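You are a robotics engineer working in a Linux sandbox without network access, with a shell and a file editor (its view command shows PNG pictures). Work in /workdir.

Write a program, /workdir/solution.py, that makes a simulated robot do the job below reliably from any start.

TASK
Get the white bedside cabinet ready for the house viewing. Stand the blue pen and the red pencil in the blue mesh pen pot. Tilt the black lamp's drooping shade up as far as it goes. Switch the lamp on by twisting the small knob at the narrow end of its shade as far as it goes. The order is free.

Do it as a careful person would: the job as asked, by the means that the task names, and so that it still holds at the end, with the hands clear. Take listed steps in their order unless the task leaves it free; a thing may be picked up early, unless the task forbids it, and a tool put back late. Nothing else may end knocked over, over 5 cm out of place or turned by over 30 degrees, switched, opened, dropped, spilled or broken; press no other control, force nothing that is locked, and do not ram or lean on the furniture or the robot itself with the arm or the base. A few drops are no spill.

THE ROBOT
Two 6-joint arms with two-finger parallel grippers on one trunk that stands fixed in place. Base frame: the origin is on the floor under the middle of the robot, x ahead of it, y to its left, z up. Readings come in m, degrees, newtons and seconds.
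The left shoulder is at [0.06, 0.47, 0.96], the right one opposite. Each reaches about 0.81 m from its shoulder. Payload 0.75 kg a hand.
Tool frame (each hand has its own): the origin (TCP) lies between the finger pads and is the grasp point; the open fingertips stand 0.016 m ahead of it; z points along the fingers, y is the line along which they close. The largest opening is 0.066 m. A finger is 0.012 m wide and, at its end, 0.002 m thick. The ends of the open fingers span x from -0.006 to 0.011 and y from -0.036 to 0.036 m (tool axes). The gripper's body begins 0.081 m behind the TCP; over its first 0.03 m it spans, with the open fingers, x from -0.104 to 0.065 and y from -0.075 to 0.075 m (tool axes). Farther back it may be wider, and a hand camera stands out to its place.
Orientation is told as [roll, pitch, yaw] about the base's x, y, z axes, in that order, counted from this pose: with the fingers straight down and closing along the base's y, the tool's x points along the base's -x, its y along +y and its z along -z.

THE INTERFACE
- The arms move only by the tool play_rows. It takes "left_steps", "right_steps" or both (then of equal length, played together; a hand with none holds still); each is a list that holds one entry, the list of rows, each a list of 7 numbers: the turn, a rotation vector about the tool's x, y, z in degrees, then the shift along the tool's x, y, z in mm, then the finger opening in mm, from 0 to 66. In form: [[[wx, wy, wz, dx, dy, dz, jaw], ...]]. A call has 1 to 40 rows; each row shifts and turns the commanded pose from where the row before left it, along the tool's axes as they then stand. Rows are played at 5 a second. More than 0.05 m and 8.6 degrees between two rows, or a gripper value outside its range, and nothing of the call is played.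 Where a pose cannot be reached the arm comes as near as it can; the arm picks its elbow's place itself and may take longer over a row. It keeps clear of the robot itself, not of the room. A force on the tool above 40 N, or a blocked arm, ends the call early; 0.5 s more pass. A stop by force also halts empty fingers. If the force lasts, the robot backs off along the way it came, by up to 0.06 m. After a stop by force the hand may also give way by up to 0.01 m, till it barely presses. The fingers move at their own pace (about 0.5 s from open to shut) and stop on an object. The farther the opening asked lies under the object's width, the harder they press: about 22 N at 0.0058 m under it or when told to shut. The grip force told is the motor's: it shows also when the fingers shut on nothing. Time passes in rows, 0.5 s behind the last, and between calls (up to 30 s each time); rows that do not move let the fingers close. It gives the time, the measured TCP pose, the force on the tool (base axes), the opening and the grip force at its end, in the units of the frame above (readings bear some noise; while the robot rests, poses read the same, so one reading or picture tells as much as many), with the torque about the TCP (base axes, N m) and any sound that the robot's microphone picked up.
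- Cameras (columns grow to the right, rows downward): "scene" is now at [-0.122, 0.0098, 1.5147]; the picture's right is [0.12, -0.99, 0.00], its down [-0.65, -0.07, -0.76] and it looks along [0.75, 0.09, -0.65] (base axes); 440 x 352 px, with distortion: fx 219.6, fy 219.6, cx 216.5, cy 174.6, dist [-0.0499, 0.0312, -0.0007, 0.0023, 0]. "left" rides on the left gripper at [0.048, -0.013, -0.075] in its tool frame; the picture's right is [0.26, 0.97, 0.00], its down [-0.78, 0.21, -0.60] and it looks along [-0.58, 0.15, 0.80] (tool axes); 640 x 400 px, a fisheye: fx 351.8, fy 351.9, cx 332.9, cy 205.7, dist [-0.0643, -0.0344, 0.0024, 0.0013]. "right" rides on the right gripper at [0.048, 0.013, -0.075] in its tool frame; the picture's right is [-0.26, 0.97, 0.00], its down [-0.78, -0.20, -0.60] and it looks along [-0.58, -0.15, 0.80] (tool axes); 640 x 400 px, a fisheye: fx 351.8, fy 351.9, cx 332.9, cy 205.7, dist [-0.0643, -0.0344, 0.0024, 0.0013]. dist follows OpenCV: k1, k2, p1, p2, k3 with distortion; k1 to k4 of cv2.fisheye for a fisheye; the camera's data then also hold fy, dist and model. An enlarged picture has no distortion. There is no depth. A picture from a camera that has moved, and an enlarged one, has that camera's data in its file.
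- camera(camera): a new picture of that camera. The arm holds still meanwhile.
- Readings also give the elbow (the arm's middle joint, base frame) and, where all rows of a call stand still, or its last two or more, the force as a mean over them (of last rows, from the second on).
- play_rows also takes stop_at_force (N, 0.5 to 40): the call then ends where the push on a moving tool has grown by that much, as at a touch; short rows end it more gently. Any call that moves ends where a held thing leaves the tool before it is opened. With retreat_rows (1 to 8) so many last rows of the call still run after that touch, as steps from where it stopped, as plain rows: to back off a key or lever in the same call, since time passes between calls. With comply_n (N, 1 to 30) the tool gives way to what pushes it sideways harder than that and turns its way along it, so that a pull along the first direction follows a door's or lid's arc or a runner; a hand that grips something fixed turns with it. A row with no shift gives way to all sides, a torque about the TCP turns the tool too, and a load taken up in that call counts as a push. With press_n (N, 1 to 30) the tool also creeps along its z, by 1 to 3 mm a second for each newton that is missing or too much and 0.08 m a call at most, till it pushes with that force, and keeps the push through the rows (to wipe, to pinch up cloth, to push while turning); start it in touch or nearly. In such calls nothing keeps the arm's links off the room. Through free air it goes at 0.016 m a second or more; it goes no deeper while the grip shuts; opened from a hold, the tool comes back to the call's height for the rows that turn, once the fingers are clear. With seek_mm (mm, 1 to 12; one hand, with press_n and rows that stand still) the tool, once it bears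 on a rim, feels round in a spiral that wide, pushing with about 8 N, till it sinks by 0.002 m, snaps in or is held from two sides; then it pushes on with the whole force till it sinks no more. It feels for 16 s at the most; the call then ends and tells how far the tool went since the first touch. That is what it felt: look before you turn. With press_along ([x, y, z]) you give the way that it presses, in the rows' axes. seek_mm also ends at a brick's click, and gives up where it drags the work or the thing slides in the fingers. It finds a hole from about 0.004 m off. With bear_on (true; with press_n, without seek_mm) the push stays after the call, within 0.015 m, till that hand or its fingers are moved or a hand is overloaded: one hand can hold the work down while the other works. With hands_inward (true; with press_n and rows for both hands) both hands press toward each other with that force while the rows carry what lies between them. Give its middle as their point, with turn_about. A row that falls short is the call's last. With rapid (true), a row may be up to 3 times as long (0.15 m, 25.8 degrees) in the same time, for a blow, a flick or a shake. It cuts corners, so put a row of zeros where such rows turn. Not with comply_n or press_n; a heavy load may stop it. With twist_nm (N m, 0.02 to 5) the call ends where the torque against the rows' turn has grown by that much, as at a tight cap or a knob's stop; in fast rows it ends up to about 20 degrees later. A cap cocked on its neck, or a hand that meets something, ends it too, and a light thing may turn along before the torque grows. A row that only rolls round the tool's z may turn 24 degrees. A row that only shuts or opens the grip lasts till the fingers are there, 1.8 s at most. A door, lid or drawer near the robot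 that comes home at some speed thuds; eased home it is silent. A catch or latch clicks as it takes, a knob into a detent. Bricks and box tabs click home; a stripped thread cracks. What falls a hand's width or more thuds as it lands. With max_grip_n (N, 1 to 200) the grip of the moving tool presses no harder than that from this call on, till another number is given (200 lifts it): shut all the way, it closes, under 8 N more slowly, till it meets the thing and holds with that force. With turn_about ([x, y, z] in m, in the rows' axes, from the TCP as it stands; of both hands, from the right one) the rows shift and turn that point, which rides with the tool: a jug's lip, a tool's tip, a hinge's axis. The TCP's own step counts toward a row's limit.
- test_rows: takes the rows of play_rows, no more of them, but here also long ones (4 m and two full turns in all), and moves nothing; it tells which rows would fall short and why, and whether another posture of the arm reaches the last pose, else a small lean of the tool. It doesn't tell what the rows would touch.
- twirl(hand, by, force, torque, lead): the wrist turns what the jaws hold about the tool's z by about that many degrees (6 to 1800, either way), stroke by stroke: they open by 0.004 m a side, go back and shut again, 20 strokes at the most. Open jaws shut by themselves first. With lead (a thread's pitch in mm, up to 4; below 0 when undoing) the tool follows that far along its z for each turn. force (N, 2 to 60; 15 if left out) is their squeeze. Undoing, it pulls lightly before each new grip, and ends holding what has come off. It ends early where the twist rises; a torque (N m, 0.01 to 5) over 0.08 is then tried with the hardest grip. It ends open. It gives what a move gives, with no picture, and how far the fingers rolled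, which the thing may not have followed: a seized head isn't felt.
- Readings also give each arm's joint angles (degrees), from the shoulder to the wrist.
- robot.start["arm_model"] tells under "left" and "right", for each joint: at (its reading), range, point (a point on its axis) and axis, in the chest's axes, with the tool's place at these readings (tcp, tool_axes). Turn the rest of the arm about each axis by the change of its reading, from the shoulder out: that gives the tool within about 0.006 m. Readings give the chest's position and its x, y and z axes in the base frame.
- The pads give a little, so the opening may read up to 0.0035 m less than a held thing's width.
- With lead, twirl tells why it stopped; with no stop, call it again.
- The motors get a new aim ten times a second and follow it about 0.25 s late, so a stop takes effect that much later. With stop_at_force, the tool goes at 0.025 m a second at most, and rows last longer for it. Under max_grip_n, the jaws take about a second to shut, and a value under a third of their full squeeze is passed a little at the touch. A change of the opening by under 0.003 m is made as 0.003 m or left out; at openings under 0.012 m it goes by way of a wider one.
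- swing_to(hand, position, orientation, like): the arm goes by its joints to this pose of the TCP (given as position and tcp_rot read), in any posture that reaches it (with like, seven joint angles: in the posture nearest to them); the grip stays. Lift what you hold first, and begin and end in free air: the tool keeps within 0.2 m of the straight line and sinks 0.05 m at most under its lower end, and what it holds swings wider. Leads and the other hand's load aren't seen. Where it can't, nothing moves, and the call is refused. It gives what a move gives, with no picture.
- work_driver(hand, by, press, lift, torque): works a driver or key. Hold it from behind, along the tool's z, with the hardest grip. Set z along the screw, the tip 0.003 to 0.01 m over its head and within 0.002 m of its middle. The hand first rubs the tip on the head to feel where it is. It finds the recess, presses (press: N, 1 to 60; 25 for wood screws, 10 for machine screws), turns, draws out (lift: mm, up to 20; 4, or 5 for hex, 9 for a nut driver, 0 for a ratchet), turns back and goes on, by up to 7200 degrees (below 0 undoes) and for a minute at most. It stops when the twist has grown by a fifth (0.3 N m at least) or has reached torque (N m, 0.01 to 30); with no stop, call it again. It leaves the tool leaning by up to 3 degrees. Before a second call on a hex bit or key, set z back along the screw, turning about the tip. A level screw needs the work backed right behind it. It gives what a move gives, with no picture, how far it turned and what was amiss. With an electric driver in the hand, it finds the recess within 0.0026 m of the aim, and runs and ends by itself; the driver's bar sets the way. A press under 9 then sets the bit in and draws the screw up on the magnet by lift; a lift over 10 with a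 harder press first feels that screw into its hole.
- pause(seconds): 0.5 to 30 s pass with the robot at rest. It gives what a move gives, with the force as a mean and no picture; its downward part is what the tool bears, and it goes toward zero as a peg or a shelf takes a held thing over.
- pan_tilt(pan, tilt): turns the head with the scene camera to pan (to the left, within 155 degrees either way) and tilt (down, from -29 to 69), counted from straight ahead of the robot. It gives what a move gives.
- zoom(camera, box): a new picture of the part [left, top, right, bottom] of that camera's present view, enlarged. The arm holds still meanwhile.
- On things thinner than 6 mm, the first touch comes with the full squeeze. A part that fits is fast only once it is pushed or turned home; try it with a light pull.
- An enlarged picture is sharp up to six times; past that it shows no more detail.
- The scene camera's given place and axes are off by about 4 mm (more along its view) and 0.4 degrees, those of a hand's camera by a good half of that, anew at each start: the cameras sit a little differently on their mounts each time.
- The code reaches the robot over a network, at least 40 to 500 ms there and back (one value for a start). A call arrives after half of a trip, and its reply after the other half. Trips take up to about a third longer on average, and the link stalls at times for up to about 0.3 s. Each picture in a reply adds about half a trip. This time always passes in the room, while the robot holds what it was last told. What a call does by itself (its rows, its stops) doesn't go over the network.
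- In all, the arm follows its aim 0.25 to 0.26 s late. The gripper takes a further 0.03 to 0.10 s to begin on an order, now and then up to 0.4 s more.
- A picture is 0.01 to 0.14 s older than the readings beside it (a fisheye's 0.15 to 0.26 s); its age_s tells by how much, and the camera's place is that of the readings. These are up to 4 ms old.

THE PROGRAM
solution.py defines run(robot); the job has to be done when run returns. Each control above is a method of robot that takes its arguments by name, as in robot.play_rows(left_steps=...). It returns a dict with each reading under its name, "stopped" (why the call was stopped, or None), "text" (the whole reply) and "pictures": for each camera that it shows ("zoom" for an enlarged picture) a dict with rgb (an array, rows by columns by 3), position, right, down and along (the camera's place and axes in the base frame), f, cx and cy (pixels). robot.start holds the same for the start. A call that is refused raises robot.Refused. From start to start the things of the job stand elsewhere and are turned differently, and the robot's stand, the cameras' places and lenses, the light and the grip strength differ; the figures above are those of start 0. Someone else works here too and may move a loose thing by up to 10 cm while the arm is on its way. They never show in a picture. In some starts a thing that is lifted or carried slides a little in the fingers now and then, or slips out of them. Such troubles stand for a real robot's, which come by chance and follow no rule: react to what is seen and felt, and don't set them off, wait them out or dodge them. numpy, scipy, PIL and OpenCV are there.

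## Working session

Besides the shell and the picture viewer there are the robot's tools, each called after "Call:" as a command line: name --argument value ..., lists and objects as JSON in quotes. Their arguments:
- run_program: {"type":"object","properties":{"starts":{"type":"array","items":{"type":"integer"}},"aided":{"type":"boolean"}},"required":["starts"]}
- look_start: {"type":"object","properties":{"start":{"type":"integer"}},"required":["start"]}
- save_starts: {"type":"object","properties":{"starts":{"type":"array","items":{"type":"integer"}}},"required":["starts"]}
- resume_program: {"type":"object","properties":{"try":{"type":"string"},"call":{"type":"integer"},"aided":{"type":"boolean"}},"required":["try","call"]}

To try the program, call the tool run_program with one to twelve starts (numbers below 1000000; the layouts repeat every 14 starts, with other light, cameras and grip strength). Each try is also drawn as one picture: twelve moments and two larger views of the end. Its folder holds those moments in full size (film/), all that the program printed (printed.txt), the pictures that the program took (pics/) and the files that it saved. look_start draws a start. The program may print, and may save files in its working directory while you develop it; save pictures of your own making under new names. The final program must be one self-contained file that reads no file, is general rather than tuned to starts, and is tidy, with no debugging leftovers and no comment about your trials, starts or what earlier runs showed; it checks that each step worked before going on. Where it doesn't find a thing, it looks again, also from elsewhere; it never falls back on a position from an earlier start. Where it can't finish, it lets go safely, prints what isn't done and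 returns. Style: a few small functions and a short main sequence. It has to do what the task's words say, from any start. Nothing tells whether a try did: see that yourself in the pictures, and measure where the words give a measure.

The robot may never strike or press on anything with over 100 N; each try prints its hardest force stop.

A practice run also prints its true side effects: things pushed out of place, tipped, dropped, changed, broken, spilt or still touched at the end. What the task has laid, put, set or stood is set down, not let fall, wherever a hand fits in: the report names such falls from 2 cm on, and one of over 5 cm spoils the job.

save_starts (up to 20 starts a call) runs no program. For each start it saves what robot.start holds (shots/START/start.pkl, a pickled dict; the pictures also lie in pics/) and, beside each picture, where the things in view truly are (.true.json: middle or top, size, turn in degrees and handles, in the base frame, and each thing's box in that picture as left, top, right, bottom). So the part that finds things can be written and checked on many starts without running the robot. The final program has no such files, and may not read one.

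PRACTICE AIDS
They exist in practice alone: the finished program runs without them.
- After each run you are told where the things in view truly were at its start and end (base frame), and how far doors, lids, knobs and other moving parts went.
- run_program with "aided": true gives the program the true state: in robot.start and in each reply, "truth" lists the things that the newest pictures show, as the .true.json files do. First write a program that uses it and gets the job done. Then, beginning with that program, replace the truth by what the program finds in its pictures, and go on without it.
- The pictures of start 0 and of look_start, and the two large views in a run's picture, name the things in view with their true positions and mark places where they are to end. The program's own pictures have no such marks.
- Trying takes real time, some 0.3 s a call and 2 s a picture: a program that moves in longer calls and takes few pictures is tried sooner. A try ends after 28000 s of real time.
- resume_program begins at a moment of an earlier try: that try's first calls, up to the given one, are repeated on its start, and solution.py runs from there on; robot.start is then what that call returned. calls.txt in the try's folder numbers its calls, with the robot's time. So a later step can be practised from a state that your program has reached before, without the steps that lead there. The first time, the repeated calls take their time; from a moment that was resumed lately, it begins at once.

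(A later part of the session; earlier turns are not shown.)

```bash
cd /workdir/dev; cat build.sh; cat none.py; wc -l sol.py; sed -n 1,330p sol.py
```

```text
#!/bin/bash
cat /workdir/dev/sol.py /workdir/dev/hook.py $1 > /workdir/solution.py
922 sol.py
"""Tidy the bedside cabinet: raise the lamp's shade, pot the pen and the pencil, switch the lamp on.

The head camera tells where things are. The arms' readings are off by centimetres, so every
contact is aimed afresh with the camera of the hand that makes it.
"""
import itertools
import warnings
from collections import namedtuple
from contextlib import suppress
from functools import partial

import cv2
import numpy as np
from scipy.ndimage import map_coordinates
from scipy.spatial import cKDTree
from scipy.spatial.transform import Rotation

warnings.filterwarnings("ignore", "Gimbal lock")

X, Y, Z = np.eye(3)
DOWN = np.diag([-1.0, 1.0, -1.0])       # tool axes with the fingers straight down
TOP, DEPTH = 0.72, 0.325                # height and depth of the cabinet
RANDOM = np.random.default_rng(0)


class Failed(Exception):
    """A step did not work out."""


def require(condition, complaint):
    if not condition:
        raise Failed(complaint)


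# ---------------------------------------------------------------- geometry

def unit(v):
    return v / np.linalg.norm(v, axis=-1, keepdims=True)


def turn(axis, degrees):
    return Rotation.from_rotvec(axis * np.radians(degrees)).as_matrix()


def frame(z, x):
    """Axes with the given z, and x as near as can be to the given one."""
    z = unit(z)
    x = unit(x - z * (x @ z))
    return np.column_stack([x, np.cross(z, x), z])


def lathe(profile):
    """Points and normals of the surface swept round z by a profile of (z, radius) in mm."""
    corners = np.array(profile) / 1000
    edges = np.diff(corners, axis=0)
    slopes = np.arctan2(-edges[:, 1], edges[:, 0])
    rings = []
    for corner, edge, slope, before in zip(corners, edges, slopes, [slopes[0], *slopes]):
        rings += [(*corner, s) for s in np.arange(before, slope, 0.07)]
        count = int(np.linalg.norm(edge) / 0.003) + 1
        rings += [(*(corner + edge * (i + 0.5) / count), slope) for i in range(count)]
    z, r, slope = np.array(rings).T[:, :, None]
    angle = np.radians(np.arange(0, 360, 4))
    radial = np.column_stack([np.cos(angle), np.sin(angle), 0 * angle])
    points = r[..., None] * radial + z[..., None] * Z
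    normals = np.cos(slope)[..., None] * radial + np.sin(slope)[..., None] * Z
    return np.stack([points, normals]).reshape(2, -1, 3)


def cylinder(bottom, top, radius):
    return lathe([(bottom, radius - 1), (bottom, radius), (top, radius), (top, radius - 1)])


def placed(skin, origin, axes):
    return np.stack([origin + skin[0] @ axes.T, skin[1] @ axes.T])


def tube(path, radius):
    """Points and normals of a tube along a path given in mm."""
    path = np.array(path, float)
    return np.hstack([placed(lathe([(0, radius), (np.linalg.norm(b - a), radius)]), a / 1000, frame(b - a, Y))
                      for a, b in zip(path, path[1:])])


# ---------------------------------------------------------------- the things

def brightness(red, green, blue):
    return np.log((red + green + blue) / 3 + 20)


def matt(*colours):
    """Brightness without the highlights on glossy paint."""
    return cv2.morphologyEx(brightness(*colours), cv2.MORPH_OPEN, cv2.getStructuringElement(cv2.MORPH_ELLIPSE, (9, 9)))


def not_blue(red, green, blue):
    return -2 * np.clip((blue - np.maximum(red, green)) / (blue + 25) - 0.04, 0, 0.3)


def not_red(red, green, blue):
    return -2 * np.clip((red - green - np.abs(green - blue)) / (red + 25) - 0.08, 0, 0.3)


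def not_black(*colours):
    return 3 * np.max(colours, axis=0) - 2 * np.min(colours, axis=0)


def blueness(red, green, blue):
    return blue - red


class Thing(namedtuple("Thing", "origin axes tilt", defaults=[np.eye(3), 0])):
    """A thing in a pose. Each kind has a SHAPE, a PLAN (half length and radius of its outline
    from above) and a tone, the mix of colours in which it looks darker than its surroundings."""

    def at(self, *point):
        return self.origin + self.axes @ point

    def distance(self, other):
        return np.linalg.norm(self.origin - other.origin)

    def skin(self, chosen=slice(None)):
        return placed(self.SHAPE[:, chosen], self.origin, self.axes)

    def chrome(self, chosen):
        return np.zeros(len(chosen), bool)

    def changed(self, change, about):
        """The thing shifted along (mm) and turned round (degrees) the axes of about, and tilted."""
        spin = turn(about.axes @ change[3:6], 1)
        origin = about.at(*change[:3] / 1000) + spin @ (self.origin - about.origin)
        return type(self)(origin, spin @ self.axes, self.tilt + change[6])

    def carried(self, before, after):
        """The thing, moved along with another from one pose to the next."""
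        spin = after.axes @ before.axes.T
        return type(self)(after.origin + spin @ (self.origin - before.origin), spin @ self.axes)


BASE = Thing(np.zeros(3))


class Lamp(Thing):
    """Its x points away from the shade's mouth and its y along the hinge; tilt is the angle of
    the shade's axis from the vertical."""
    PARTS = [lathe([(0, 69), (0, 70), (7.5, 73), (18, 73), (22, 66), (23, 60)]),
             tube([(30, 0, 50), (30, 0, 100), (31, 0, 140), (19, 0, 189), (4, 0, 226), (-17, 0, 257),
                   (-42, 0, 289)], 5.1),
             lathe([(-149, 57), (-149.4, 58), (-118.5, 52.9), (-97.4, 48.7), (-71.1, 41), (-52, 26.5), (-42.2, 22.4),
                    (-4.9, 22.4), (-0.4, 19), (1.3, 2.3), (9, 2.3), (9.6, 5), (15.5, 5), (17, 0)])]
    SHAPE, PLAN, tone = np.hstack(PARTS), (0, 0.073), staticmethod(matt)
    PART = np.repeat(["base", "stem", "shade"], [part.shape[1] for part in PARTS])
    RAISED = 97.2

    def shade(self):
        """Middle of the shade's narrow end, with z along the knob and x to the underside."""
        axes = self.axes @ turn(Y, self.tilt)
        return Thing(self.at(-0.0451, 0, 0.2968) + axes @ [-0.0232, 0, 0.0284], axes)

    def skin(self, chosen=slice(None)):
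        hinged = self.PART[chosen, None] == "shade"
        return np.where(hinged, placed(self.SHAPE[:, chosen], *self.shade()[:2]), super().skin(chosen))

    def chrome(self, chosen):
        return self.PART[chosen] == "stem"


class Pot(Thing):
    RADIUS, HEIGHT = 0.04, 0.098
    SHAPE, PLAN, tone = cylinder(0, 98, 40), (0, 0.04), staticmethod(not_blue)
    EMPTY, FILLED = cylinder(0, 100, 48), lathe([(0, 48), (130, 66), (160, 45)])       # room that it takes up


class Pen(Thing):
    """The origin is the middle of the blue barrel, and z points to the tip."""
    ENDS, HOLD, SIDE = (-0.05, 0.092), 0.036, 0.01
    SHAPE = lathe([(-41, 2.5), (-41, 3.3), (-36, 4.6), (0, 4.85), (40.5, 4.6), (40.5, 3.6)])
    PLAN, tone = (0.036, 0.005), staticmethod(not_blue)


class Pencil(Thing):
    """The origin is the middle of the red paint, and z runs along it."""
    ENDS, HOLD, SIDE = (-0.086, 0.086), 0.048, -0.014
    SHAPE, PLAN, tone = cylinder(-68, 68, 3.6), (0.065, 0.004), staticmethod(not_red)


# ---------------------------------------------------------------- seeing

def lens(pic):
    return Thing(pic["position"], np.column_stack([pic["right"], pic["down"], pic["along"]]))


def project(pic, points):
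    """Pixels of points given in the base frame."""
    local = (points - pic["position"]) @ lens(pic).axes
    across = np.linalg.norm(local[..., :2], axis=-1, keepdims=True) + 1e-9
    angle = np.minimum(np.arctan2(across, local[..., 2:]), 1.3)
    if pic.get("model") == "fisheye":
        radius = angle * np.polyval([*pic["dist"][::-1], 1], angle ** 2)
    else:
        radius = np.tan(angle)
        if "dist" in pic:
            radius *= np.polyval([pic["dist"][1], pic["dist"][0], 1], np.minimum(radius, 1) ** 2)
    return local[..., :2] * radius / across * [pic["f"], pic.get("fy", pic["f"])] + [pic["cx"], pic["cy"]]


def toned(pic, tone):
    """The picture in one tone, with no value where the bodies listed under "ignore" are."""
    image = tone(*cv2.split(cv2.GaussianBlur(pic["rgb"].astype(np.float32), (0, 0), 0.8)))
    for corners in pic["ignore"]:
        cv2.fillConvexPoly(image, cv2.convexHull(project(pic, corners).astype(np.int32)), np.nan)
    return image


def sample(image, pixels):
    return map_coordinates(image, np.moveaxis(pixels, -1, 0)[::-1], order=1, cval=np.nan)


def outline(pic, skin, spacing):
    """Indices of evenly spread skin points that stand against the background in the picture."""
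    sight = unit(skin[0] - pic["position"])
    distance = np.linalg.norm(skin[0] - pic["position"], axis=1)
    facing = np.abs((sight * skin[1]).sum(1))
    edge = np.argsort(facing)[:np.count_nonzero(facing < 0.04)]
    beside = unit(skin[0, edge] + 0.005 * skin[1, edge] - pic["position"])
    free = cKDTree(sight, balanced_tree=False).query(beside)[0] * distance[edge] > 0.003
    cells = np.round(beside[free] * distance.mean() / spacing)
    return edge[free][np.unique(cells, axis=0, return_index=True)[1]]


def fit(pic, guess, spread, about):
    """Lay a thing's outline on the picture's edges, first by a narrowing random search round guess,
    then by least squares. Returns the thing and the share of its outline that was found."""
    image, spread = toned(pic, guess.tone), np.array(spread, float)

    def linearised(change, width):
        """Pixels inside and outside the outline, how they move with each number, and which are chrome."""
        edge = outline(pic, guess.changed(change * spread, about).skin(), max(width, 0.002))
        depth = np.minimum(width, np.where(guess.chrome(edge), 0.004, guess.PLAN[1]))[:, None]
        skins = [guess.changed(c * spread, about).skin(edge) for c in [change, *(change + np.eye(7) / 10)]]
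        pixels = project(pic, np.array([[points - depth * out, points + width * out] for points, out in skins]))
        return pixels[0], (pixels[1:] - pixels[0]) * 10, guess.chrome(edge)

    def search():
        change, scatter, count = np.zeros(7), 1.5 * np.eye(7), 5000
        for width in np.geomspace(0.01, 0.0015, 10):
            pixels, slopes, chrome = linearised(change, width)
            tries = RANDOM.multivariate_normal(change, scatter, count)
            inside, outside = sample(image, pixels + np.tensordot(tries - change, slopes, 1)).swapaxes(0, 1)
            contrast = np.nan_to_num(outside - inside)
            found = np.clip(np.where(chrome, np.abs(contrast), contrast) / 0.5, 0, 1).mean(1)
            best = tries[np.argsort(0.002 * (tries ** 2).sum(1) - found)[:50]]
            change, scatter, count = best.mean(0), 1.7 * np.cov(best.T) + 1e-4 * np.eye(7), 600
        return change

    def polish(change):
        for reach in (5, 5, 4, 3, 2, 1.5, 1.5):
            pixels, slopes, chrome = linearised(change, 0.001)
            middle, across = pixels.mean(0), unit(pixels[1] - pixels[0])
            mm = np.maximum(np.linalg.norm(pixels[1] - pixels[0], axis=1) / 2, 1)
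            offsets = np.linspace(-reach, reach, 41)[:, None] * mm
            inside, outside = (sample(image, middle + (offsets[..., None] + side) * across) for side in (-1.5, 1.5))
            step = np.nan_to_num(np.where(chrome, np.abs(outside - inside), outside - inside))
            miss, sharp = offsets[step.argmax(0), np.arange(len(mm))], step.max(0) > 0.2
            jacobian, move = (slopes.mean(1) * across).sum(2).T, np.zeros(7)
            for _ in range(5):
                misfit = (miss - jacobian @ move) / (mm * reach / 3)
                weighted = jacobian.T * sharp * np.where(chrome, 0.2, 1) / (1 + misfit ** 2)
                move = np.linalg.solve(weighted @ jacobian + np.eye(7), weighted @ miss - change)
            change = change + move
        shown = ~np.isnan(sample(image, middle)) & ~chrome
        return (sharp & shown & (np.abs(miss) < mm)).sum() / max(shown.sum(), 40), change

    share, change = max(map(polish, [np.zeros(7), search(), search(), search()]), key=lambda result: result[0])
    return guess.changed(change * spread, about), share


def fingertip_match(pic, hand, slips):
    """How well the open fingertips fit the picture if the camera sits off its told place by each slip."""
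    rim = np.array([(11.6, 46.5, -5.7), (7.8, 34.5, 16.3), (7.8, 33, 16.3), (-2.1, 33, 16.3), (-9.7, 35, -5.7)])
    rims = np.array([rim, rim[::-1] * [1, -1, 1]]) / 1000 - slips[:, None, None]
    corners = project(pic, hand.origin + rims @ hand.axes.T)
    points = np.linspace(corners[:, :, :-1], corners[:, :, 1:], 8)[1:-1]
    out = 1.5 * unit(np.diff(corners, axis=2))[..., ::-1] * [-1, 1]
    image = toned(dict(pic, ignore=[]), brightness)
    return np.clip(sample(image, points + out) - sample(image, points - out), -0.2, 0.6).mean((0, 2, 3))


class Room:
    """What has been seen, and what the arms have to keep clear of."""
    GRID = np.stack(np.meshgrid(np.arange(0.2, 0.74, 0.002), np.arange(-0.32, 0.46, 0.002), TOP + 0.004,
                                indexing="ij"), -1)[:, :, 0]
    MIDDLE = np.array([0.44, 0.07, TOP])

    def __init__(self, robot):
        self.robot, self.head = robot, dict(robot.start["pictures"]["scene"], camera="scene", ignore=[])
        self.wall, self.lamp, self.pot, self.twisted, self.lifted = 0.6, None, None, False, set()
        self.left, self.right = Arm(self, "left"), Arm(self, "right")

    def close_up(self, view, centre, size, ignore=()):
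        """Enlarged picture that shows size metres round a point of a camera's view."""
        middle = project(view, centre)
        half = np.array([1.25, 1]) * size * view["f"] / np.linalg.norm(centre - view["position"])
        box = np.clip([middle - half, middle + half], 0, view["rgb"].shape[1::-1]).round().astype(int)
        pic = self.robot.zoom(camera=view["camera"], box=box.ravel().tolist())["pictures"]["zoom"]
        return dict(pic, ignore=view["ignore"] + list(ignore))

    def views(self, target=MIDDLE):
        """The cabinet from the head and, for as long as more views are asked for, from the hands."""
        yield self.head
        for arm, x, y, z in ((self.left, 0.44, 0.27, 1.12), (self.left, 0.3, 0.12, 1.08), (self.right, 0.3, -0.2, 1.05)):
            with suppress(Failed):
                arm.look_at(target, [(x, y, z), (x - 0.05, y + 0.04 * arm.side, z)])
                yield arm.picture()
                arm.park()

    def find(self, kind):
        for view in self.views():
            thing = {Lamp: self.lamp_in, Pot: self.pot_in}.get(kind, partial(self.stick_in, kind))(view)
            if thing is not None:
                return thing
        raise Failed(f"the {kind.__name__.lower()} was not found")

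    def from_above(self, pic, tone):
        return sample(toned(pic, tone), project(pic, self.GRID))

    def spot(self, pic, kind):
        """The place and direction on the cabinet at which the kind's plan stands out most."""
        image = self.from_above(pic, kind.tone)
        image = np.nan_to_num(image, nan=np.nanmedian(image))
```

```bash
cd /workdir/dev; sed -n 330,660p sol.py
```

```text
        image = np.nan_to_num(image, nan=np.nanmedian(image))
        (half, radius), found = kind.PLAN, []
        offsets = np.moveaxis(np.mgrid[-50:51, -50:51, :1][..., 0], 0, -1) * 0.002
        for yaw in range(0, 180 if half else 1, 4):
            along = turn(Z, yaw) @ X
            gap = np.linalg.norm(offsets - np.clip(offsets @ along, -half, half)[..., None] * along, axis=2) - radius
            inner, outer = gap < 0, np.abs(gap - 0.009) < 0.005
            contrast = cv2.filter2D(image, -1, outer / outer.sum() - inner / inner.sum())
            contrast[self.GRID[..., 0] > self.wall - radius] = 0
            found.append((contrast.max(), self.GRID.reshape(-1, 3)[contrast.argmax()], along))
        return max(found, key=lambda place: place[0])[1:]

    def find_wall(self):
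        """The cabinet's top is lighter than the wall behind it and the gap before it."""
        image = self.from_above(self.close_up(self.head, self.MIDDLE, 0.3), brightness)[:, 70:-70]
        drop = np.clip(np.nan_to_num(image[:-4] - image[4:]), -0.15, 0.15).mean(1)
        depth = round(DEPTH / 0.002)
        self.wall = self.GRID[np.argmax(drop[depth:] - drop[:-depth]) + depth + 2, 0, 0] + 0.02

    def lamp_in(self, view):
        foot = self.spot(self.close_up(view, self.MIDDLE, 0.3), Lamp)[0] - [0.012, 0, 0.004]
        pic, askew = self.close_up(view, foot + [0, 0.04, 0.2], 0.23), 0.3 if view is self.head else 3
        guesses = [Lamp(foot, turn(Z, yaw), tilt) for yaw in (-90, -60, -120) for tilt in (40, 80)]
        for guess in [self.lamp] * (self.lamp is not None) + guesses:
            lamp, share = fit(pic, guess, [12, 12, 3, askew, askew, 15, 15], guess)
            if share > 0.7:
                return lamp

    def pot_in(self, view):
        """The pot where it last stood, or else where it stands out most."""
        askew = 0.3 if view is self.head else 3
        for known in (self.pot, None):
            x, y, _ = known.origin if known else self.spot(self.close_up(view, self.MIDDLE, 0.3), Pot)[0]
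            pot = Pot(np.array([x, y, TOP]))
            pot, share = fit(self.close_up(view, pot.at(0, 0, 0.05), 0.12), pot, [15, 15, 2, askew, askew, 0, 0], pot)
            if share > 0.55:
                return pot

    def stick_in(self, kind, view):
        """The pen or the pencil as it lies on the cabinet."""
        pot = self.pot_in(view) or self.pot
        bulk = placed(Pot.FILLED if kind in self.lifted else Pot.EMPTY, *pot[:2])[0]
        place, along = self.spot(self.close_up(view, self.MIDDLE, 0.3, [bulk]), kind)
        pic, stick = self.close_up(view, place, 0.12), kind(place, frame(along, Z))
        stick, share = fit(pic, stick, [1, 4, 8, 4, 0.3, 0, 0], stick)
        beyond = sample(toned(pic, brightness), project(pic, np.array([stick.at(0, 0, z) for z in (-0.058, 0.058)])))
        if beyond[0] < beyond[1]:                                   # the pen's black grip is next to its tip
            stick = kind(stick.origin, stick.axes @ DOWN)
        return stick if share > 0.45 else None

    def survey(self):
        """With the arms out of the way, see where the lamp and the pot stand."""
        self.left.park()
        self.right.park()
        self.find_wall()
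        self.lamp = self.find(Lamp)
        self.pot = self.find(Pot)

    def obstacles(self, mover):
        """Points on the lamp, the pot and the other arm, to look up by nearness."""
        other = self.right if mover is self.left else self.left
        centres, radii = other.balls(other.position[None], other.axes[None])
        return cKDTree(np.vstack([centres[0] + radii[:, None] * way for way in (X, Y, Z, -X, -Y, -Z)]
                                 + [thing.skin()[0, ::7] for thing in (self.lamp, self.pot) if thing]))


# ---------------------------------------------------------------- moving

class Arm:
    """Joints are counted as: turn of the shoulder, slope of the upper arm, bend of the elbow and
    three angles of the wrist. The wrist always stays bent the same way, so it never flips."""
    UPPER, FORE, HAND = 0.306, 0.3, 0.2
    EASY = np.array([(-140, -30, 45, -150, 30, -150), (140, 72, 135, 150, 110, 150)])
    LIMITS = np.array([(-170, -80, 22, -170, 12, -170), (170, 80, 155, 170, 122, 170)])
    BODY = np.array([(0, 55, -95, 24), (0, -55, -95, 24), (0, 0, -100, 32), (46, 0, -95, 26), (-50, 0, -110, 25),
                     (-88, 0, -115, 28), (0, 0, -150, 38)]) / 1000      # balls: centre and radius
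    FINGER = np.array([(0, 3, 10, 6), (0, 6, -15, 10), (0, 10, -50, 17)]) / 1000
    FINGER_HULL = np.array([*itertools.product((-7, 12), (-1.5, 5), [17.5]),
                            *itertools.product((-14, 20), (-1, 44), (-45, -65))]) / 1000
    SLIPS = np.mgrid[-8:8.1:0.5, -6:6.1:0.5, -9:9.1:1].reshape(3, -1).T / 1000

    def __init__(self, room, hand):
        self.robot, self.room, self.hand, self.side = room.robot, room, hand, 1 if hand == "left" else -1
        self.shoulder, self.home = np.array([(0.06, 0.47 * self.side, 0.96), (0.26, 0.42 * self.side, 1.13)])
        self.jaw, self.load, self.source, self.clicks = 66, np.empty((0, 4)), None, 0
        self.read(self.robot.start)
        self.aim = self.position, self.axes
        pic = self.robot.start["pictures"][hand]
        self.camera = lens(pic).carried(Thing(*self.aim), BASE)
        self.slip_match = fingertip_match(pic, Thing(*self.aim), self.SLIPS) - 500 * (self.SLIPS ** 2).sum(1)

    def read(self, reply):
        self.position, self.opening = np.array(reply[self.hand + "_position"]), reply[self.hand + "_opening"]
        self.axes = Rotation.from_euler("xyz", reply[self.hand + "_tcp_rot"], degrees=True).as_matrix() @ DOWN
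        self.posture = reply[self.hand + "_joint angles"]
        self.clicks += "click" in str(reply.get("heard"))
        return reply

    def joints(self, positions, axes):
        reach = positions - self.HAND * axes[:, :, 2] - self.shoulder
        cosine = ((reach ** 2).sum(1) - self.UPPER ** 2 - self.FORE ** 2) / (2 * self.UPPER * self.FORE)
        bend = np.arccos(np.clip(cosine, -1, 1))
        swing = np.arctan2(reach[:, 1], reach[:, 0])
        slope = (np.arctan2(np.hypot(reach[:, 0], reach[:, 1]), reach[:, 2])
                 - np.arctan2(self.FORE * np.sin(bend), self.UPPER + self.FORE * np.cos(bend)))
        forearm = Rotation.from_euler("ZY", np.column_stack([swing, slope + bend]))
        wrist = (forearm.inv() * Rotation.from_matrix(axes)).as_euler("ZYZ")
        return np.degrees(np.column_stack([swing, slope, bend, wrist]))

    def balls(self, positions, axes):
        """Centres and radii of balls that cover hand, load and forearm in each pose."""
        finger = self.FINGER + [0, self.jaw / 2000, 0, 0]
        hand = np.vstack([finger, finger * [1, -1, 1, 1], self.BODY, self.load])
        upper = Rotation.from_euler("ZY", self.joints(positions, axes)[:, :2], degrees=True).apply(self.UPPER * Z)
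        forearm = np.linspace(positions - self.HAND * axes[:, :, 2], self.shoulder + upper, 6, axis=1)
        centres = np.concatenate([positions[:, None] + hand[:, :3] @ axes.swapaxes(1, 2), forearm], axis=1)
        return centres, np.append(hand[:, 3], [0.042] * 6)

    def rate(self, positions, axes, floor=TOP):
        """For each course of poses: how awkward it is, and for each pose the least gap that it leaves
        and by how many degrees it is out of reach."""
        shape, positions, axes = positions.shape[:2], positions.reshape(-1, 3), axes.reshape(-1, 3, 3)
        centres, radii = self.balls(positions, axes)
        x, y, z = np.moveaxis(centres, -1, 0)
        gaps = np.min([self.room.obstacles(self).query(centres, distance_upper_bound=0.12)[0], z - floor,
                       self.room.wall - x,
                       np.maximum(self.room.wall - 0.05 - x, y + 0.28),                 # window frame
                       np.maximum(x - 0.175, z - 0.833),                                # the robot's own deck
                       np.maximum(np.hypot(x - 0.06, np.abs(y) - 0.47) - 0.07, z - 1)], axis=0) - radii
        joints = self.joints(positions, axes)
        strain = np.abs(joints - np.clip(joints, *self.EASY)) / np.abs(self.LIMITS - self.EASY).min(0)
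        excess = np.abs(joints - np.clip(joints, *self.LIMITS)).max(1)
        cost = ((np.maximum(0.05 - gaps, 0) / 0.025) ** 4).sum(1) + (strain ** 2).sum(1) + 300 * excess
        return cost.reshape(shape).mean(1), gaps.min(1).reshape(shape), excess.reshape(shape)

    def choose(self, options, course, dislike=lambda *option: 0, floor=TOP):
        """The option whose course of poses suits the arm best."""
        options = list(options)
        courses = [course(*option) for option in options]
        cost, gaps, excess = self.rate(*(np.array([[pose[i] for pose in c] for c in courses]) for i in (0, 1)), floor)
        best = np.argmin(cost + [dislike(*option) for option in options])
        require(excess[best].max() < 2, f"it is out of the {self.hand} arm's reach")
        require(gaps[best].min() > -0.015, f"there is no room for the {self.hand} hand")
        return options[best]

    def play(self, rows, **how):
        for first in range(0, len(rows), 40):
            steps = [[[float(value) for value in row] for row in rows[first:first + 40]]]
            reply = self.read(self.robot.play_rows(**{self.hand + "_steps": steps}, **how))
            if reply["stopped"] or "press_n" in how:
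                self.aim = self.position, self.axes
            require(not reply["stopped"], reply["stopped"])
        return reply

    def follow(self, poses, step, **how):
        """Straight from pose to pose."""
        rows = []
        for position, axes in poses:
            (before, held), self.aim = self.aim, (position, axes)
            spin = Rotation.from_matrix(held.T @ axes).as_rotvec(degrees=True)
            count = int(max(np.linalg.norm(position - before) / step, np.linalg.norm(spin) / 7)) + 1
            shift = (position - before) * 1000 / count
            rows += [[*spin / count, *shift @ held @ turn(spin, i / count), self.jaw] for i in range(count)]
        return self.play(rows, **how)

    def move(self, position, axes, within=0.0015):
        """Straight to a pose, aiming beyond it as far as the soft joints stop short of it."""
        lead, twist = np.zeros(3), np.zeros(3)
        for _ in range(14):
            self.follow([(position + lead, turn(twist, 1) @ axes)] * 2, step=0.01)
            if np.linalg.norm(position - self.position) < within:
                return
            lead = np.clip(lead + position - self.position, -0.014, [0.014, 0.014, 0.032])
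            twist = np.clip(twist + Rotation.from_matrix(axes @ self.axes.T).as_rotvec(degrees=True), -3, 3)
        require(np.linalg.norm(position - self.position) < within + 0.008, f"the {self.hand} hand did not get there")

    def travel(self, position, axes):
        """To a pose through free air, bending the way round whatever is near it."""
        ends = self.joints(np.array([self.position, position]), np.array([self.axes, axes]))
        count = int(max(np.linalg.norm(position - self.position) / 0.02, np.ptp(ends, axis=0).max() / 6)) + 4
        joints, line = np.linspace(*ends, count), np.linspace(self.position, position, count)
        turns = (Rotation.from_euler("ZY", np.column_stack([joints[:, 0], joints[:, 1] + joints[:, 2]]), degrees=True)
                 * Rotation.from_euler("ZYZ", joints[:, 3:], degrees=True)).as_matrix()
        waves = np.sin(np.outer(np.linspace(0, np.pi, count), [1, 2, 3])) / [1, 2, 3]
        tries = np.zeros((1, 3, 3))
        for scatter in (0.1, 0.07, 0.05, 0.03, 0.02, 0.01):
            tries = np.vstack([tries, RANDOM.choice(tries, 100) + RANDOM.normal(0, scatter, (100, 3, 3))])
            cost, gaps, excess = self.rate(line + waves @ tries, np.tile(turns, (len(tries), 1, 1, 1)))
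            best = np.argsort(cost + 30 * (tries ** 2).sum((1, 2)))[:5]
            tries, gaps, excess = tries[best], gaps[best[0]], excess[best[0]]
        require(gaps.min() > min(gaps[0], gaps[-1], 0.03) - 0.012 and excess.max() < excess[0] + 3,
                f"the {self.hand} hand has no free way")
        self.follow(zip((line + waves @ tries[0])[1:], turns[1:]), step=0.03)
        self.move(position, axes, within=0.006)

    def grip(self, jaw, force=200):
        self.jaw = jaw
        self.play([[0, 0, 0, 0, 0, 0, jaw]], max_grip_n=force)

    def press(self, way, force, seconds, **how):
        rows = [[0, 0, 0, 0, 0, 0, self.jaw]] * round(5 * seconds)
        self.play(rows, press_n=force, press_along=(way @ self.axes).tolist(), **how)

    def relax(self):
        """Stop pressing: aim at the very pose that the hand is in, but for its sag."""
        orientation = Rotation.from_matrix(self.axes @ DOWN).as_euler("xyz", degrees=True)
        self.aim = self.position + 0.008 * Z, self.axes
        self.read(self.robot.swing_to(hand=self.hand, position=self.aim[0].tolist(),
                                      orientation=orientation.tolist(), like=self.posture))

    def back_off(self, distance):
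        self.move(self.position - distance * self.axes[:, 2], self.axes, within=0.01)

    def parked(self):
        return np.linalg.norm(self.position - self.home) < 0.02

    def park(self):
        if not self.parked():
            self.travel(self.home, DOWN)

    def look_at(self, target, places):
        """Bring the camera to one of the places, with the target upright between the open fingers."""
        def pose(place, roll):
            eye = Thing(np.array(place), frame(target - place, np.cross(target - place, Z)) @ turn(Z, roll))
            return BASE.carried(self.camera, eye)[:2]

        self.grip(66)
        self.travel(*pose(*self.choose(itertools.product(places, (0, 180)), lambda *style: [pose(*style)])))

    def picture(self):
        """A picture from this hand, its camera's place set right by where it shows the fingertips."""
        pic = self.robot.camera(camera=self.hand)["pictures"][self.hand]
        if self.opening > 0.065:
            self.slip_match += fingertip_match(pic, Thing(self.position, self.axes), self.SLIPS)
        hulls = [(self.FINGER_HULL + Y * self.opening / 2) * [1, side, 1] for side in (1, -1)]
        return dict(pic, camera=self.hand, position=pic["position"] + self.axes @ self.SLIPS[self.slip_match.argmax()],
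                    ignore=[self.position + hull @ self.axes.T for hull in hulls])

    def sight(self, thing, spread, leeway=0.1):
        """The thing as this hand's camera has it, which takes in the errors of the arm's readings."""
        seen, share = fit(self.picture(), thing, spread, Thing(self.position))
        require(share > 0.45 and seen.distance(thing) < leeway,
                f"the {self.hand} hand does not see the {type(thing).__name__.lower()} where it was")
        return seen


# ---------------------------------------------------------------- the lamp

ROUGH = np.array([14, 14, 12, 3.5, 3.5, 3.5, 0.5])      # how far a hand may be from where it is read


def stem_pose(lamp, back, yaw, pitch):
    axes = lamp.axes @ turn(Z, yaw) @ turn(Y, -pitch) @ frame(-X, -Z)
    return lamp.at(0.03, 0, 0.145) - back * axes[:, 2], axes


def lifting_pose(lamp, tilt, gap, back, yaw, pitch):
    """The fingers under the shade, at a gap from it."""
    shade = lamp._replace(tilt=tilt).shade()
    axes = lamp.axes @ turn(Y, (tilt - 90) / 2) @ turn(Z, yaw) @ turn(X, -pitch) @ frame(Y, -Z)
    return shade.at(0.059 + gap, 0, -0.12) - back * axes[:, 2], axes


def hold_stem(arm, lamp):
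    arm.grip(66)
    style = arm.choose(itertools.product((-5, -15, -25, -35), (15, 23, 30)),
                       lambda *style: [stem_pose(lamp, back, *style) for back in (0.09, 0)],
                       lambda yaw, pitch: (yaw / 15) ** 2)
    arm.travel(*stem_pose(lamp, 0.09, *style))
    seen = arm.sight(lamp, ROUGH)
    arm.move(*stem_pose(seen, 0.035, *style))
    seen = arm.sight(seen, ROUGH / 3)
    arm.move(*stem_pose(seen, 0, *style))
    arm.grip(0)
    require(0.005 < arm.opening < 0.016, "the lamp's stem is not in the fingers")
    arm.press(-Z, 10, 2, bear_on=True)


def push_shade_up(arm, lamp):
    arm.grip(66)
    style = arm.choose(itertools.product((0, -10, -20, -30), (0, 10, 20)),
                       lambda *style: [lifting_pose(lamp, lamp.tilt, 0.035, back, *style) for back in (0.11, 0)]
                       + [lifting_pose(lamp, Lamp.RAISED, 0, 0, *style)])
    arm.travel(*lifting_pose(lamp, lamp.tilt, 0.035, 0.11, *style))
    seen = arm.sight(lamp, ROUGH)
    arm.grip(0)
    arm.move(*lifting_pose(seen, lamp.tilt, 0.025, 0.08, *style), within=0.004)
    arm.move(*lifting_pose(seen, lamp.tilt, 0.025, 0, *style), within=0.004)
    sweep = [lifting_pose(seen, tilt, 0, 0, *style) for tilt in np.linspace(lamp.tilt, Lamp.RAISED, 9)]
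    arm.follow([(position + 0.015 * Z, axes) for position, axes in sweep], step=0.006)
    arm.press(Z, 8, 5)
    arm.relax()
    arm.move(*lifting_pose(seen, Lamp.RAISED, 0.025, 0, *style), within=0.008)
    arm.move(*lifting_pose(seen, Lamp.RAISED, 0.025, 0.11, *style), within=0.02)


def shade_is_up(room):
    return room.lamp.tilt > Lamp.RAISED - 3


def raise_shade(room):
    """The hinge is stiff and the lamp light, so one hand holds the stem while the other pushes."""
    hold_stem(room.right, room.lamp)
    push_shade_up(room.left, room.lamp)
    room.lamp = room.lamp._replace(tilt=Lamp.RAISED)
    room.right.relax()
    room.right.grip(66)
    room.right.back_off(0.09)


def knob_pose(lamp, back, aside):
    """Slightly below the knob's axis, so that the grip presses the shade against its stop and not off it."""
    shade = lamp.shade()
    axes = shade.axes @ turn(Z, -45) @ frame(-Z, X)
    return shade.at(0.0014, 0.001, 0.023 + back) + aside * axes[:, 0], axes


def straddle_knob(arm, lamp):
    """Look and move until the knob is between the open fingertips."""
    for _ in range(4):
        arm.move(*knob_pose(lamp, 0, 0), within=0.001)
        lamp = arm.sight(lamp, ROUGH / 4)
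        miss = (knob_pose(lamp, 0, 0)[0] - arm.position) @ arm.axes
        print("   KNOB", (miss * 1000).round(1))
        if np.abs(miss).max() < 0.0016:
            return lamp
    raise Failed("the fingers do not come to rest round the knob")


def twist_knob(arm):
    """One stroke of 60 degrees, with a grip so light that it slips at the knob's stop."""
```

```bash
cd /workdir/dev; sed -n 660,1000p sol.py; cat hook.py
```

```text
    """One stroke of 60 degrees, with a grip so light that it slips at the knob's stop."""
    arm.grip(0, 12)
    require(0.006 < arm.opening < 0.013, "the knob is not in the fingers")
    arm.follow([(arm.aim[0], arm.aim[1] @ turn(Z, -60))], step=0.01)
    require(arm.opening > 0.006, "the knob slid out of the fingers")
    arm.grip(66)


def switch_on(room):
    """The switch clicks half way round, so the stroke after the one that clicks ends at the stop."""
    arm = room.right
    arm.grip(66)
    arm.travel(*knob_pose(room.lamp, 0.06, 0.07))
    seen = arm.sight(room.lamp, ROUGH)
    arm.move(*knob_pose(seen, 0.03, 0.04), within=0.004)
    seen = arm.sight(seen, ROUGH / 3)
    arm.move(*knob_pose(seen, 0.015, 0), within=0.003)
    seen = arm.sight(seen, ROUGH / 4)
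    arm.clicks = 0
    for _ in range(3):
        seen, clicked = straddle_knob(arm, seen), arm.clicks
        twist_knob(arm)
        if clicked:
            break
    arm.back_off(0.06)
    room.twisted = True


def lamp_is_on(room):
    """Lit, the inside of the shade is the brightest thing in the room."""
    if not room.twisted:
        return False
    shade = room.lamp.shade()
    room.left.look_at(shade.at(0, 0, -0.12), itertools.product((0.28, 0.34), (0.32, 0.38), (1.05, 1.12)))
    pic, mouth = room.left.picture(), placed(lathe([(-149, 0), (-149, 58)]), *shade[:2])[0]
    grey = pic["rgb"].mean(2)
    print("   LIT", np.nanpercentile(sample(grey, project(pic, mouth)), 75) / np.percentile(grey, 99.5))
    return np.nanpercentile(sample(grey, project(pic, mouth)), 75) > 0.93 * np.percentile(grey, 99.5)


# ---------------------------------------------------------------- pen and pencil

def pot_from_both(room):
    """The pot as the head and the right hand, which keeps watch beside it, see it; None where it is hidden."""
    return room.pot_in(room.head), room.pot_in(room.right.picture())


def grasp_pose(stick, back, way, slope, lean):
    """Fingertips round the stick near one end, sloping toward the other, which lies along way * z."""
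    along = way * stick.axes[:, 2]
    axes = turn(along, lean) @ frame(-Z + along * along[2], -along) @ turn(Y, slope - 90)
    return stick.at(0, 0, stick.ENDS[way < 0] + way * stick.HOLD) - (0.012 + back) * axes[:, 2], axes


def touch_down(arm, stick, style):
    """Straddle the stick and lower the fingertips onto the cabinet; that tells its height, too."""
    position, axes = grasp_pose(stick, 0, *style)
    arm.move(position + 0.012 * Z, axes, within=0.003)
    arm.press(-Z, 3, 6)
    arm.relax()
    print("   TOUCH", type(stick).__name__, style, ((arm.position - position) * 1000).round(1))
    stick = stick._replace(origin=stick.origin + (arm.position[2] - position[2]) * Z)
    return arm.sight(stick, [8, 8, 0, 2, 2, 2, 0], leeway=0.02)


def pick_up(room, stick):
    """Returns the stick's pose in the tool's axes."""
    arm, pots = room.left, pot_from_both(room)
    room.pot = pots[0] or room.pot
    arm.grip(36)
    style = arm.choose(itertools.product((1, -1), range(48, 91, 7), (0, -8, 8, -16, 16)),
                       lambda *style: [grasp_pose(stick, back, *style) for back in (0.11, 0.07, 0.035, 0)],
                       lambda way, slope, lean: ((slope - 65) / 12) ** 2 + (lean / 5) ** 2, floor=TOP - 0.035)
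    arm.travel(*grasp_pose(stick, 0.11, *style))
    for before, now in zip(pots, pot_from_both(room)):
        require(not (before and now) or now.distance(before) < 0.015, "the pot has been moved")
    arm.grip(66)
    seen = arm.sight(stick._replace(origin=stick.origin + 0.005 * Z), [16, 16, 0, 2, 2, 4, 0])
    arm.grip(36)
    arm.move(*grasp_pose(seen, 0.04, *style), within=0.004)
    seen = arm.sight(seen, [8, 8, 0, 2, 2, 2, 0], leeway=0.02)
    for _ in range(3):
        seen = touch_down(arm, seen, style)
        miss = np.abs((grasp_pose(seen, 0, *style)[0] - arm.position) @ arm.axes)
        print("   MISS", (miss * 1000).round(1))
        if miss.max() < 0.008:
            break
    held = seen.carried(Thing(arm.position, arm.axes), BASE)
    arm.grip(16)                            # slanting fingers rise off the cabinet as they close
    arm.press(-Z, 3, 3)
    print("   SINK", ((arm.position - arm.aim[0]) * 1000).round(1))
    arm.relax()
    arm.grip(0)
    require(0.003 < arm.opening < 0.015, "the fingers closed on nothing")
    held = held._replace(origin=held.origin * [1, 0, 1], axes=frame(held.axes[:, 2] * [1, 0, 1], Y))
    arm.load = np.array([[*held.at(0, 0, z), 0.008] for z in np.linspace(*held.ENDS, 7)])
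    arm.source = arm.position, arm.axes
    room.lifted.add(type(stick))
    arm.back_off(0.07)
    return held


def lower_end(held):
    """The free end of a stick in the tool's axes, with z pointing out of it."""
    near, far = sorted((held.at(0, 0, z) for z in held.ENDS), key=np.linalg.norm)
    return Thing(far, frame(far - near, Z))


def potting_pose(pot, held, height, yaw):
    """The stick's lower end at a height over the pot's floor. Each stick has its own side of the pot,
    and leans away from the hand as it goes in."""
    axes = turn(Z, yaw) @ turn(Y, np.interp(height, [0, Pot.HEIGHT], [15, 5])) @ frame(-Z, X)
    middle = pot.origin + 0.05 * Z + held.SIDE * axes[:, 1]
    return BASE.carried(lower_end(held), Thing(middle + (height - 0.05) * axes[:, 2] / axes[2, 2], axes))[:2]


def side_view(room):
    """A picture from the right hand, with the camera's place corrected by the pot."""
    pic = room.close_up(room.right.picture(), room.pot.at(0, 0, 0.12), 0.19)
    seen, share = fit(pic, room.pot, ROUGH, Thing(room.right.position))
    require(share > 0.4, "the right hand does not see the pot where it was")
    eye = lens(pic).carried(seen, room.pot)
    return dict(pic, position=eye.origin, ignore=[], **dict(zip(("right", "down", "along"), eye.axes.T)))


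def locate_held(room, held):
    """Where the stick really is, from two sides; again in the tool's axes."""
    hand = Thing(room.left.position, room.left.axes)
    stick = held.carried(BASE, hand)
    front, side = room.close_up(room.head, stick.origin, 0.14), side_view(room)
    for pic, shift, spin in ((front, 16, 12), (side, 14, 8), (front, 4, 2)):
        about = Thing(stick.origin, frame(stick.origin - pic["position"], Z))
        stick, share = fit(pic, stick, [shift, shift, 0, 0, 0, spin, 0], about)
        require(share > 0.35, "it is not seen in the hand")
    print("   STICK", stick.at(0, 0, np.mean(stick.ENDS)), stick.axes[:, 2])
    return stick.carried(hand, BASE)


def hang_over_pot(room, held):
    """Bring the stick's lower end just above the pot, until both cameras show it there."""
    arm, pot = room.left, None
    for _ in range(6):
        if pot is None or room.pot.distance(pot) > 0.02:
            pot = room.pot
            yaw, = arm.choose(itertools.product(range(-150, 1, 15)),
                              lambda yaw: [potting_pose(pot, held, height, yaw) for height in (0.15, 0.12, 0)],
                              lambda yaw: ((yaw + 90) / 40) ** 2, floor=TOP - 0.04)
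            arm.travel(*potting_pose(pot, held, 0.145, yaw))
        else:
            arm.move(*potting_pose(room.pot, held, 0.115, yaw), within=0.004)
        room.pot = room.pot_in(room.head) or room.pot
        held = locate_held(room, held)
        miss = potting_pose(room.pot, held, 0.115, yaw)[0] - arm.position
        if np.linalg.norm(miss) < 0.012:
            return held, yaw
    raise Failed("it does not come to hang over the pot")


def lower_into_pot(room, held):
    """Until the stick's lower end is just over the floor of the pot, and the pot still round it."""
    for _ in range(3):
        held, yaw = hang_over_pot(room, held)
        pot = room.pot
        for height in (0.105, 0.06, 0.015):
            room.left.move(*potting_pose(pot, held, height, yaw), within=0.005)
        print("   FLOOR at", potting_pose(room.pot, held, 0, yaw)[0])
        room.pot = room.pot_in(room.head) or pot
        if room.pot.distance(pot) < 0.03:
            return
        room.left.move(*potting_pose(pot, held, 0.13, yaw), within=0.01)
    raise Failed("the pot does not stay in its place")


def set_down(arm):
    """Lower what the hand holds until it is borne, and leave it there."""
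    arm.press(-Z, 2, 3)
    arm.relax()
    arm.grip(30)
    arm.load = np.empty((0, 4))
    arm.move(arm.position + 0.04 * Z - 0.05 * arm.axes[:, 2], arm.axes, within=0.02)


def put_in_pot(kind, room):
    stick = room.find(kind)
    room.right.look_at(room.pot.at(0, 0, 0.12), itertools.product((0.24, 0.28), (-0.24, -0.18), (0.92, 0.97)))
    lower_into_pot(room, pick_up(room, stick))
    set_down(room.left)


def shows_in_pot(kind, room, view):
    """In the pot's mouth the pencil shows as a red bar and the pen's grip as a black one. If that is
    too deep down, the head still sees the pen's barrel as an even bar before the mottled mesh."""
    pot = room.pot_in(view)
    if not pot:
        return False
    middles = np.mgrid[-32:33:2, -32:33:2, :1].T.reshape(-1, 1, 1, 3)
    bar = np.moveaxis(np.mgrid[-9:10:2, -2:3:2, :1][..., 0], 0, -1)
    bars = np.vstack([middles + bar @ turn(Z, yaw) for yaw in range(0, 180, 8)]) / 1000
    bars = bars[np.linalg.norm(bars, axis=-1).max((1, 2)) < Pot.RADIUS - 0.006]
    pic = room.close_up(view, pot.at(0, 0, Pot.HEIGHT / 2), 0.12)
    pixels = project(pic, pot.at(0, 0, Pot.HEIGHT) + bars @ pot.axes.T)
    red, black, blue = (sample(toned(pic, tone), pixels) for tone in (not_red, not_black, blueness))
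    red, black, mottle = (bars.mean((1, 2)) for bars in (red < -0.15, black, np.abs(np.diff(blue, axis=1))))
    print("   INPOT", kind.__name__, red.max().round(2), (np.nanmin(black) / np.nanmedian(black)).round(2), (mottle[red < 0.05].min() / np.median(mottle)).round(2))
    if kind is Pencil:
        return red.max() > 0.25
    even = (red < 0.05) & (mottle < np.nanmedian(mottle) / 4)
    return any(black < np.nanmedian(black) / 3) or (view is room.head and any(even))


def is_in_pot(kind, room):
    """The stick has been lifted, does not lie on the cabinet, and one of the cameras shows it in the pot."""
    return (kind in room.lifted and not room.stick_in(kind, room.head)
            and any(shows_in_pot(kind, room, view) for view in room.views(room.pot.origin)))


# ---------------------------------------------------------------- the job

def let_go(arm):
    """After a mishap: lay a held stick back where it came from, open the hand and draw it back."""
    troubles = Failed, arm.robot.Refused
    with suppress(*troubles):
        arm.grip(arm.jaw)
        if len(arm.load) and arm.opening > 0.003:
            with suppress(*troubles):
                arm.travel(arm.source[0] - 0.07 * arm.source[1][:, 2], arm.source[1])
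                arm.move(arm.source[0] + 0.015 * Z, arm.source[1], within=0.005)
            set_down(arm)
    arm.load = np.empty((0, 4))
    if arm.rate(arm.position[None, None], arm.axes[None, None])[1].min() < 0.04:
        for step in (arm.relax, partial(arm.grip, 66), partial(arm.back_off, 0.06)):
            with suppress(*troubles):
                step()


def accomplish(room, name, is_done, do):
    """Look, act and look again, until the step is seen to be done."""
    for tries_left in range(4, -1, -1):
        try:
            room.survey()
            if is_done(room):
                return True
            if tries_left:
                do(room)
        except (Failed, room.robot.Refused) as trouble:
            print(f"{name}: {trouble}")
            let_go(room.left)
            let_go(room.right)
    return False


def run(robot):
    room = Room(robot)
    steps = [("raising the shade", shade_is_up, raise_shade),
             ("standing the pen in the pot", partial(is_in_pot, Pen), partial(put_in_pot, Pen)),
             ("standing the pencil in the pot", partial(is_in_pot, Pencil), partial(put_in_pot, Pencil)),
             ("switching the lamp on", lamp_is_on, switch_on)]
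    for _ in range(2):                      # a later step may have undone an earlier one
        undone = [step[0] for step in steps if not accomplish(room, *step)]
    for arm in (room.left, room.right):
        with suppress(Failed, robot.Refused):
            arm.park()
    print("Not done: " + ", ".join(undone) if undone else "All done.")

# ------------------------------------------------ development logging (not part of the final program)
import os, sys, time, pickle
np.set_printoptions(precision=4, suppress=True, linewidth=200)
import builtins
_log=open('log.txt','w'); _now=[0.]
def print(*a,**k):
    builtins.print(*a,file=_log,flush=True)
    if not str(a[0]).startswith((' ',)) and not str(a[0])[:1].isdigit(): builtins.print('%.0f'%_now[0],*[str(x)[:140] for x in a],flush=True)
_n=[0]; MOM=[0]; TRUTH={}
def _overlay(pic,ls):
    im=pic['rgb'][:,:,::-1].copy()
    for l,col in zip(ls,[(0,255,0),(0,200,255)]):
        s=l.skin()
        for u,v in project(pic,s[0,outline(pic,s,.004)]):
            if abs(u)<3000 and abs(v)<3000: cv2.circle(im,(int(u+.5),int(v+.5)),1 if col[1]==255 else 0,col,-1)
    return im
_fit=fit
def fit(pic,guess,spread,centre):
    t,s=_fit(pic,guess,spread,centre); _n[0]+=1
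    print('  FIT %02d %s share %.2f'%(_n[0],type(t).__name__,s),'at',t.origin,'moved mm',((t.origin-guess.origin)*1000).round(1),'rot',Rotation.from_matrix(t.axes@guess.axes.T).as_rotvec(degrees=True).round(1),
          *(['tilt %.1f'%(t.tilt-62.2),'cap moved',((t.shade().origin-guess.shade().origin)*1000).round(1)] if isinstance(t,Lamp) else ['z',t.axes[:,2].round(3)]))
    pickle.dump(dict(pic=pic,kind=type(guess).__name__,guess=tuple(guess),spread=spread,about=tuple(centre),result=tuple(t),share=s),open('fit%02d.pkl'%_n[0],'wb'))
    cv2.imwrite('fit%02d.png'%_n[0],_overlay(pic,[t,guess])); return t,s
_read=Arm.read
def _rd(self,r):
    _read(self,r); _now[0]=r['time']; h=self.hand; f=sys._getframe(1); names=[]
    while f and len(names)<5 and f.f_code.co_name!='run':
        if f.f_code.co_name not in('play','follow'): names.append(f.f_code.co_name+':%d'%f.f_lineno)
        f=f.f_back
    print('%5.1f'%r['time'],h[0],'<'.join(names[:2]),self.position,*(['lag',((self.aim[0]-self.position)*1000).round(1),Rotation.from_matrix(self.aim[1]@self.axes.T).as_rotvec(degrees=True).round(1)] if hasattr(self,'aim') else []),'F',r[h+'_wrist_force'],'o',r[h+'_opening'],'q',[round(q) for i,q in enumerate(r[h+'_joint angles']) if i!=2],(r.get('stopped') or '')[:150],r.get('heard') or '',*(['M',r[h+'_moment']] if MOM[0] else []))
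    _truth(r); return r
def _truth(r):
    for t in r.get('truth',[]):
        v=(t['centre'],t.get('now'),t.get('yaw'),t.get('tilt'))
        if TRUTH.get(t['name'])!=v and not any(w in t['name'] for w in ('cord','book','door')): print('     T',t['name'],*v)
        TRUTH[t['name']]=v
Arm.read=_rd
_cu=Room.close_up
def _close(self,*a):
    class P:
        def zoom(_,**k):
            r=rb.zoom(**k); _truth(r); return r
    rb=self.robot; self.robot=P()
    try: return _cu(self,*a)
    finally: self.robot=rb
Room.close_up=_close
_choose=Arm.choose
def _ch(self,options,course,*a,**k):
    o=_choose(self,options,course,*a,**k); c=course(*o); P=np.array([p[0] for p in c]);A=np.array([p[1] for p in c])
    cost,g,_=self.rate(P[None],A[None],k.get('floor',TOP)); print('  CHOOSE',o,'cost %.1f'%cost[0],'gaps',g[0].round(3),'joints',self.joints(P,A).round().astype(int).tolist()); return o
Arm.choose=_ch
_req=require
def require(c,why):
    if not c: print('  FAILED:',why)
    _req(c,why)
def resumed_room(robot):
    st=dict(robot.pause(seconds=.5)); st['pictures']={c:robot.camera(camera=c)['pictures'][c] for c in ('scene','left','right')}
    robot.start=st; room=Room(robot); room.survey(); return room
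def snap(name,pic):
    cv2.imwrite(name+'.png',pic['rgb'][:,:,::-1]); pickle.dump(pic,open(name+'.pkl','wb'))
```

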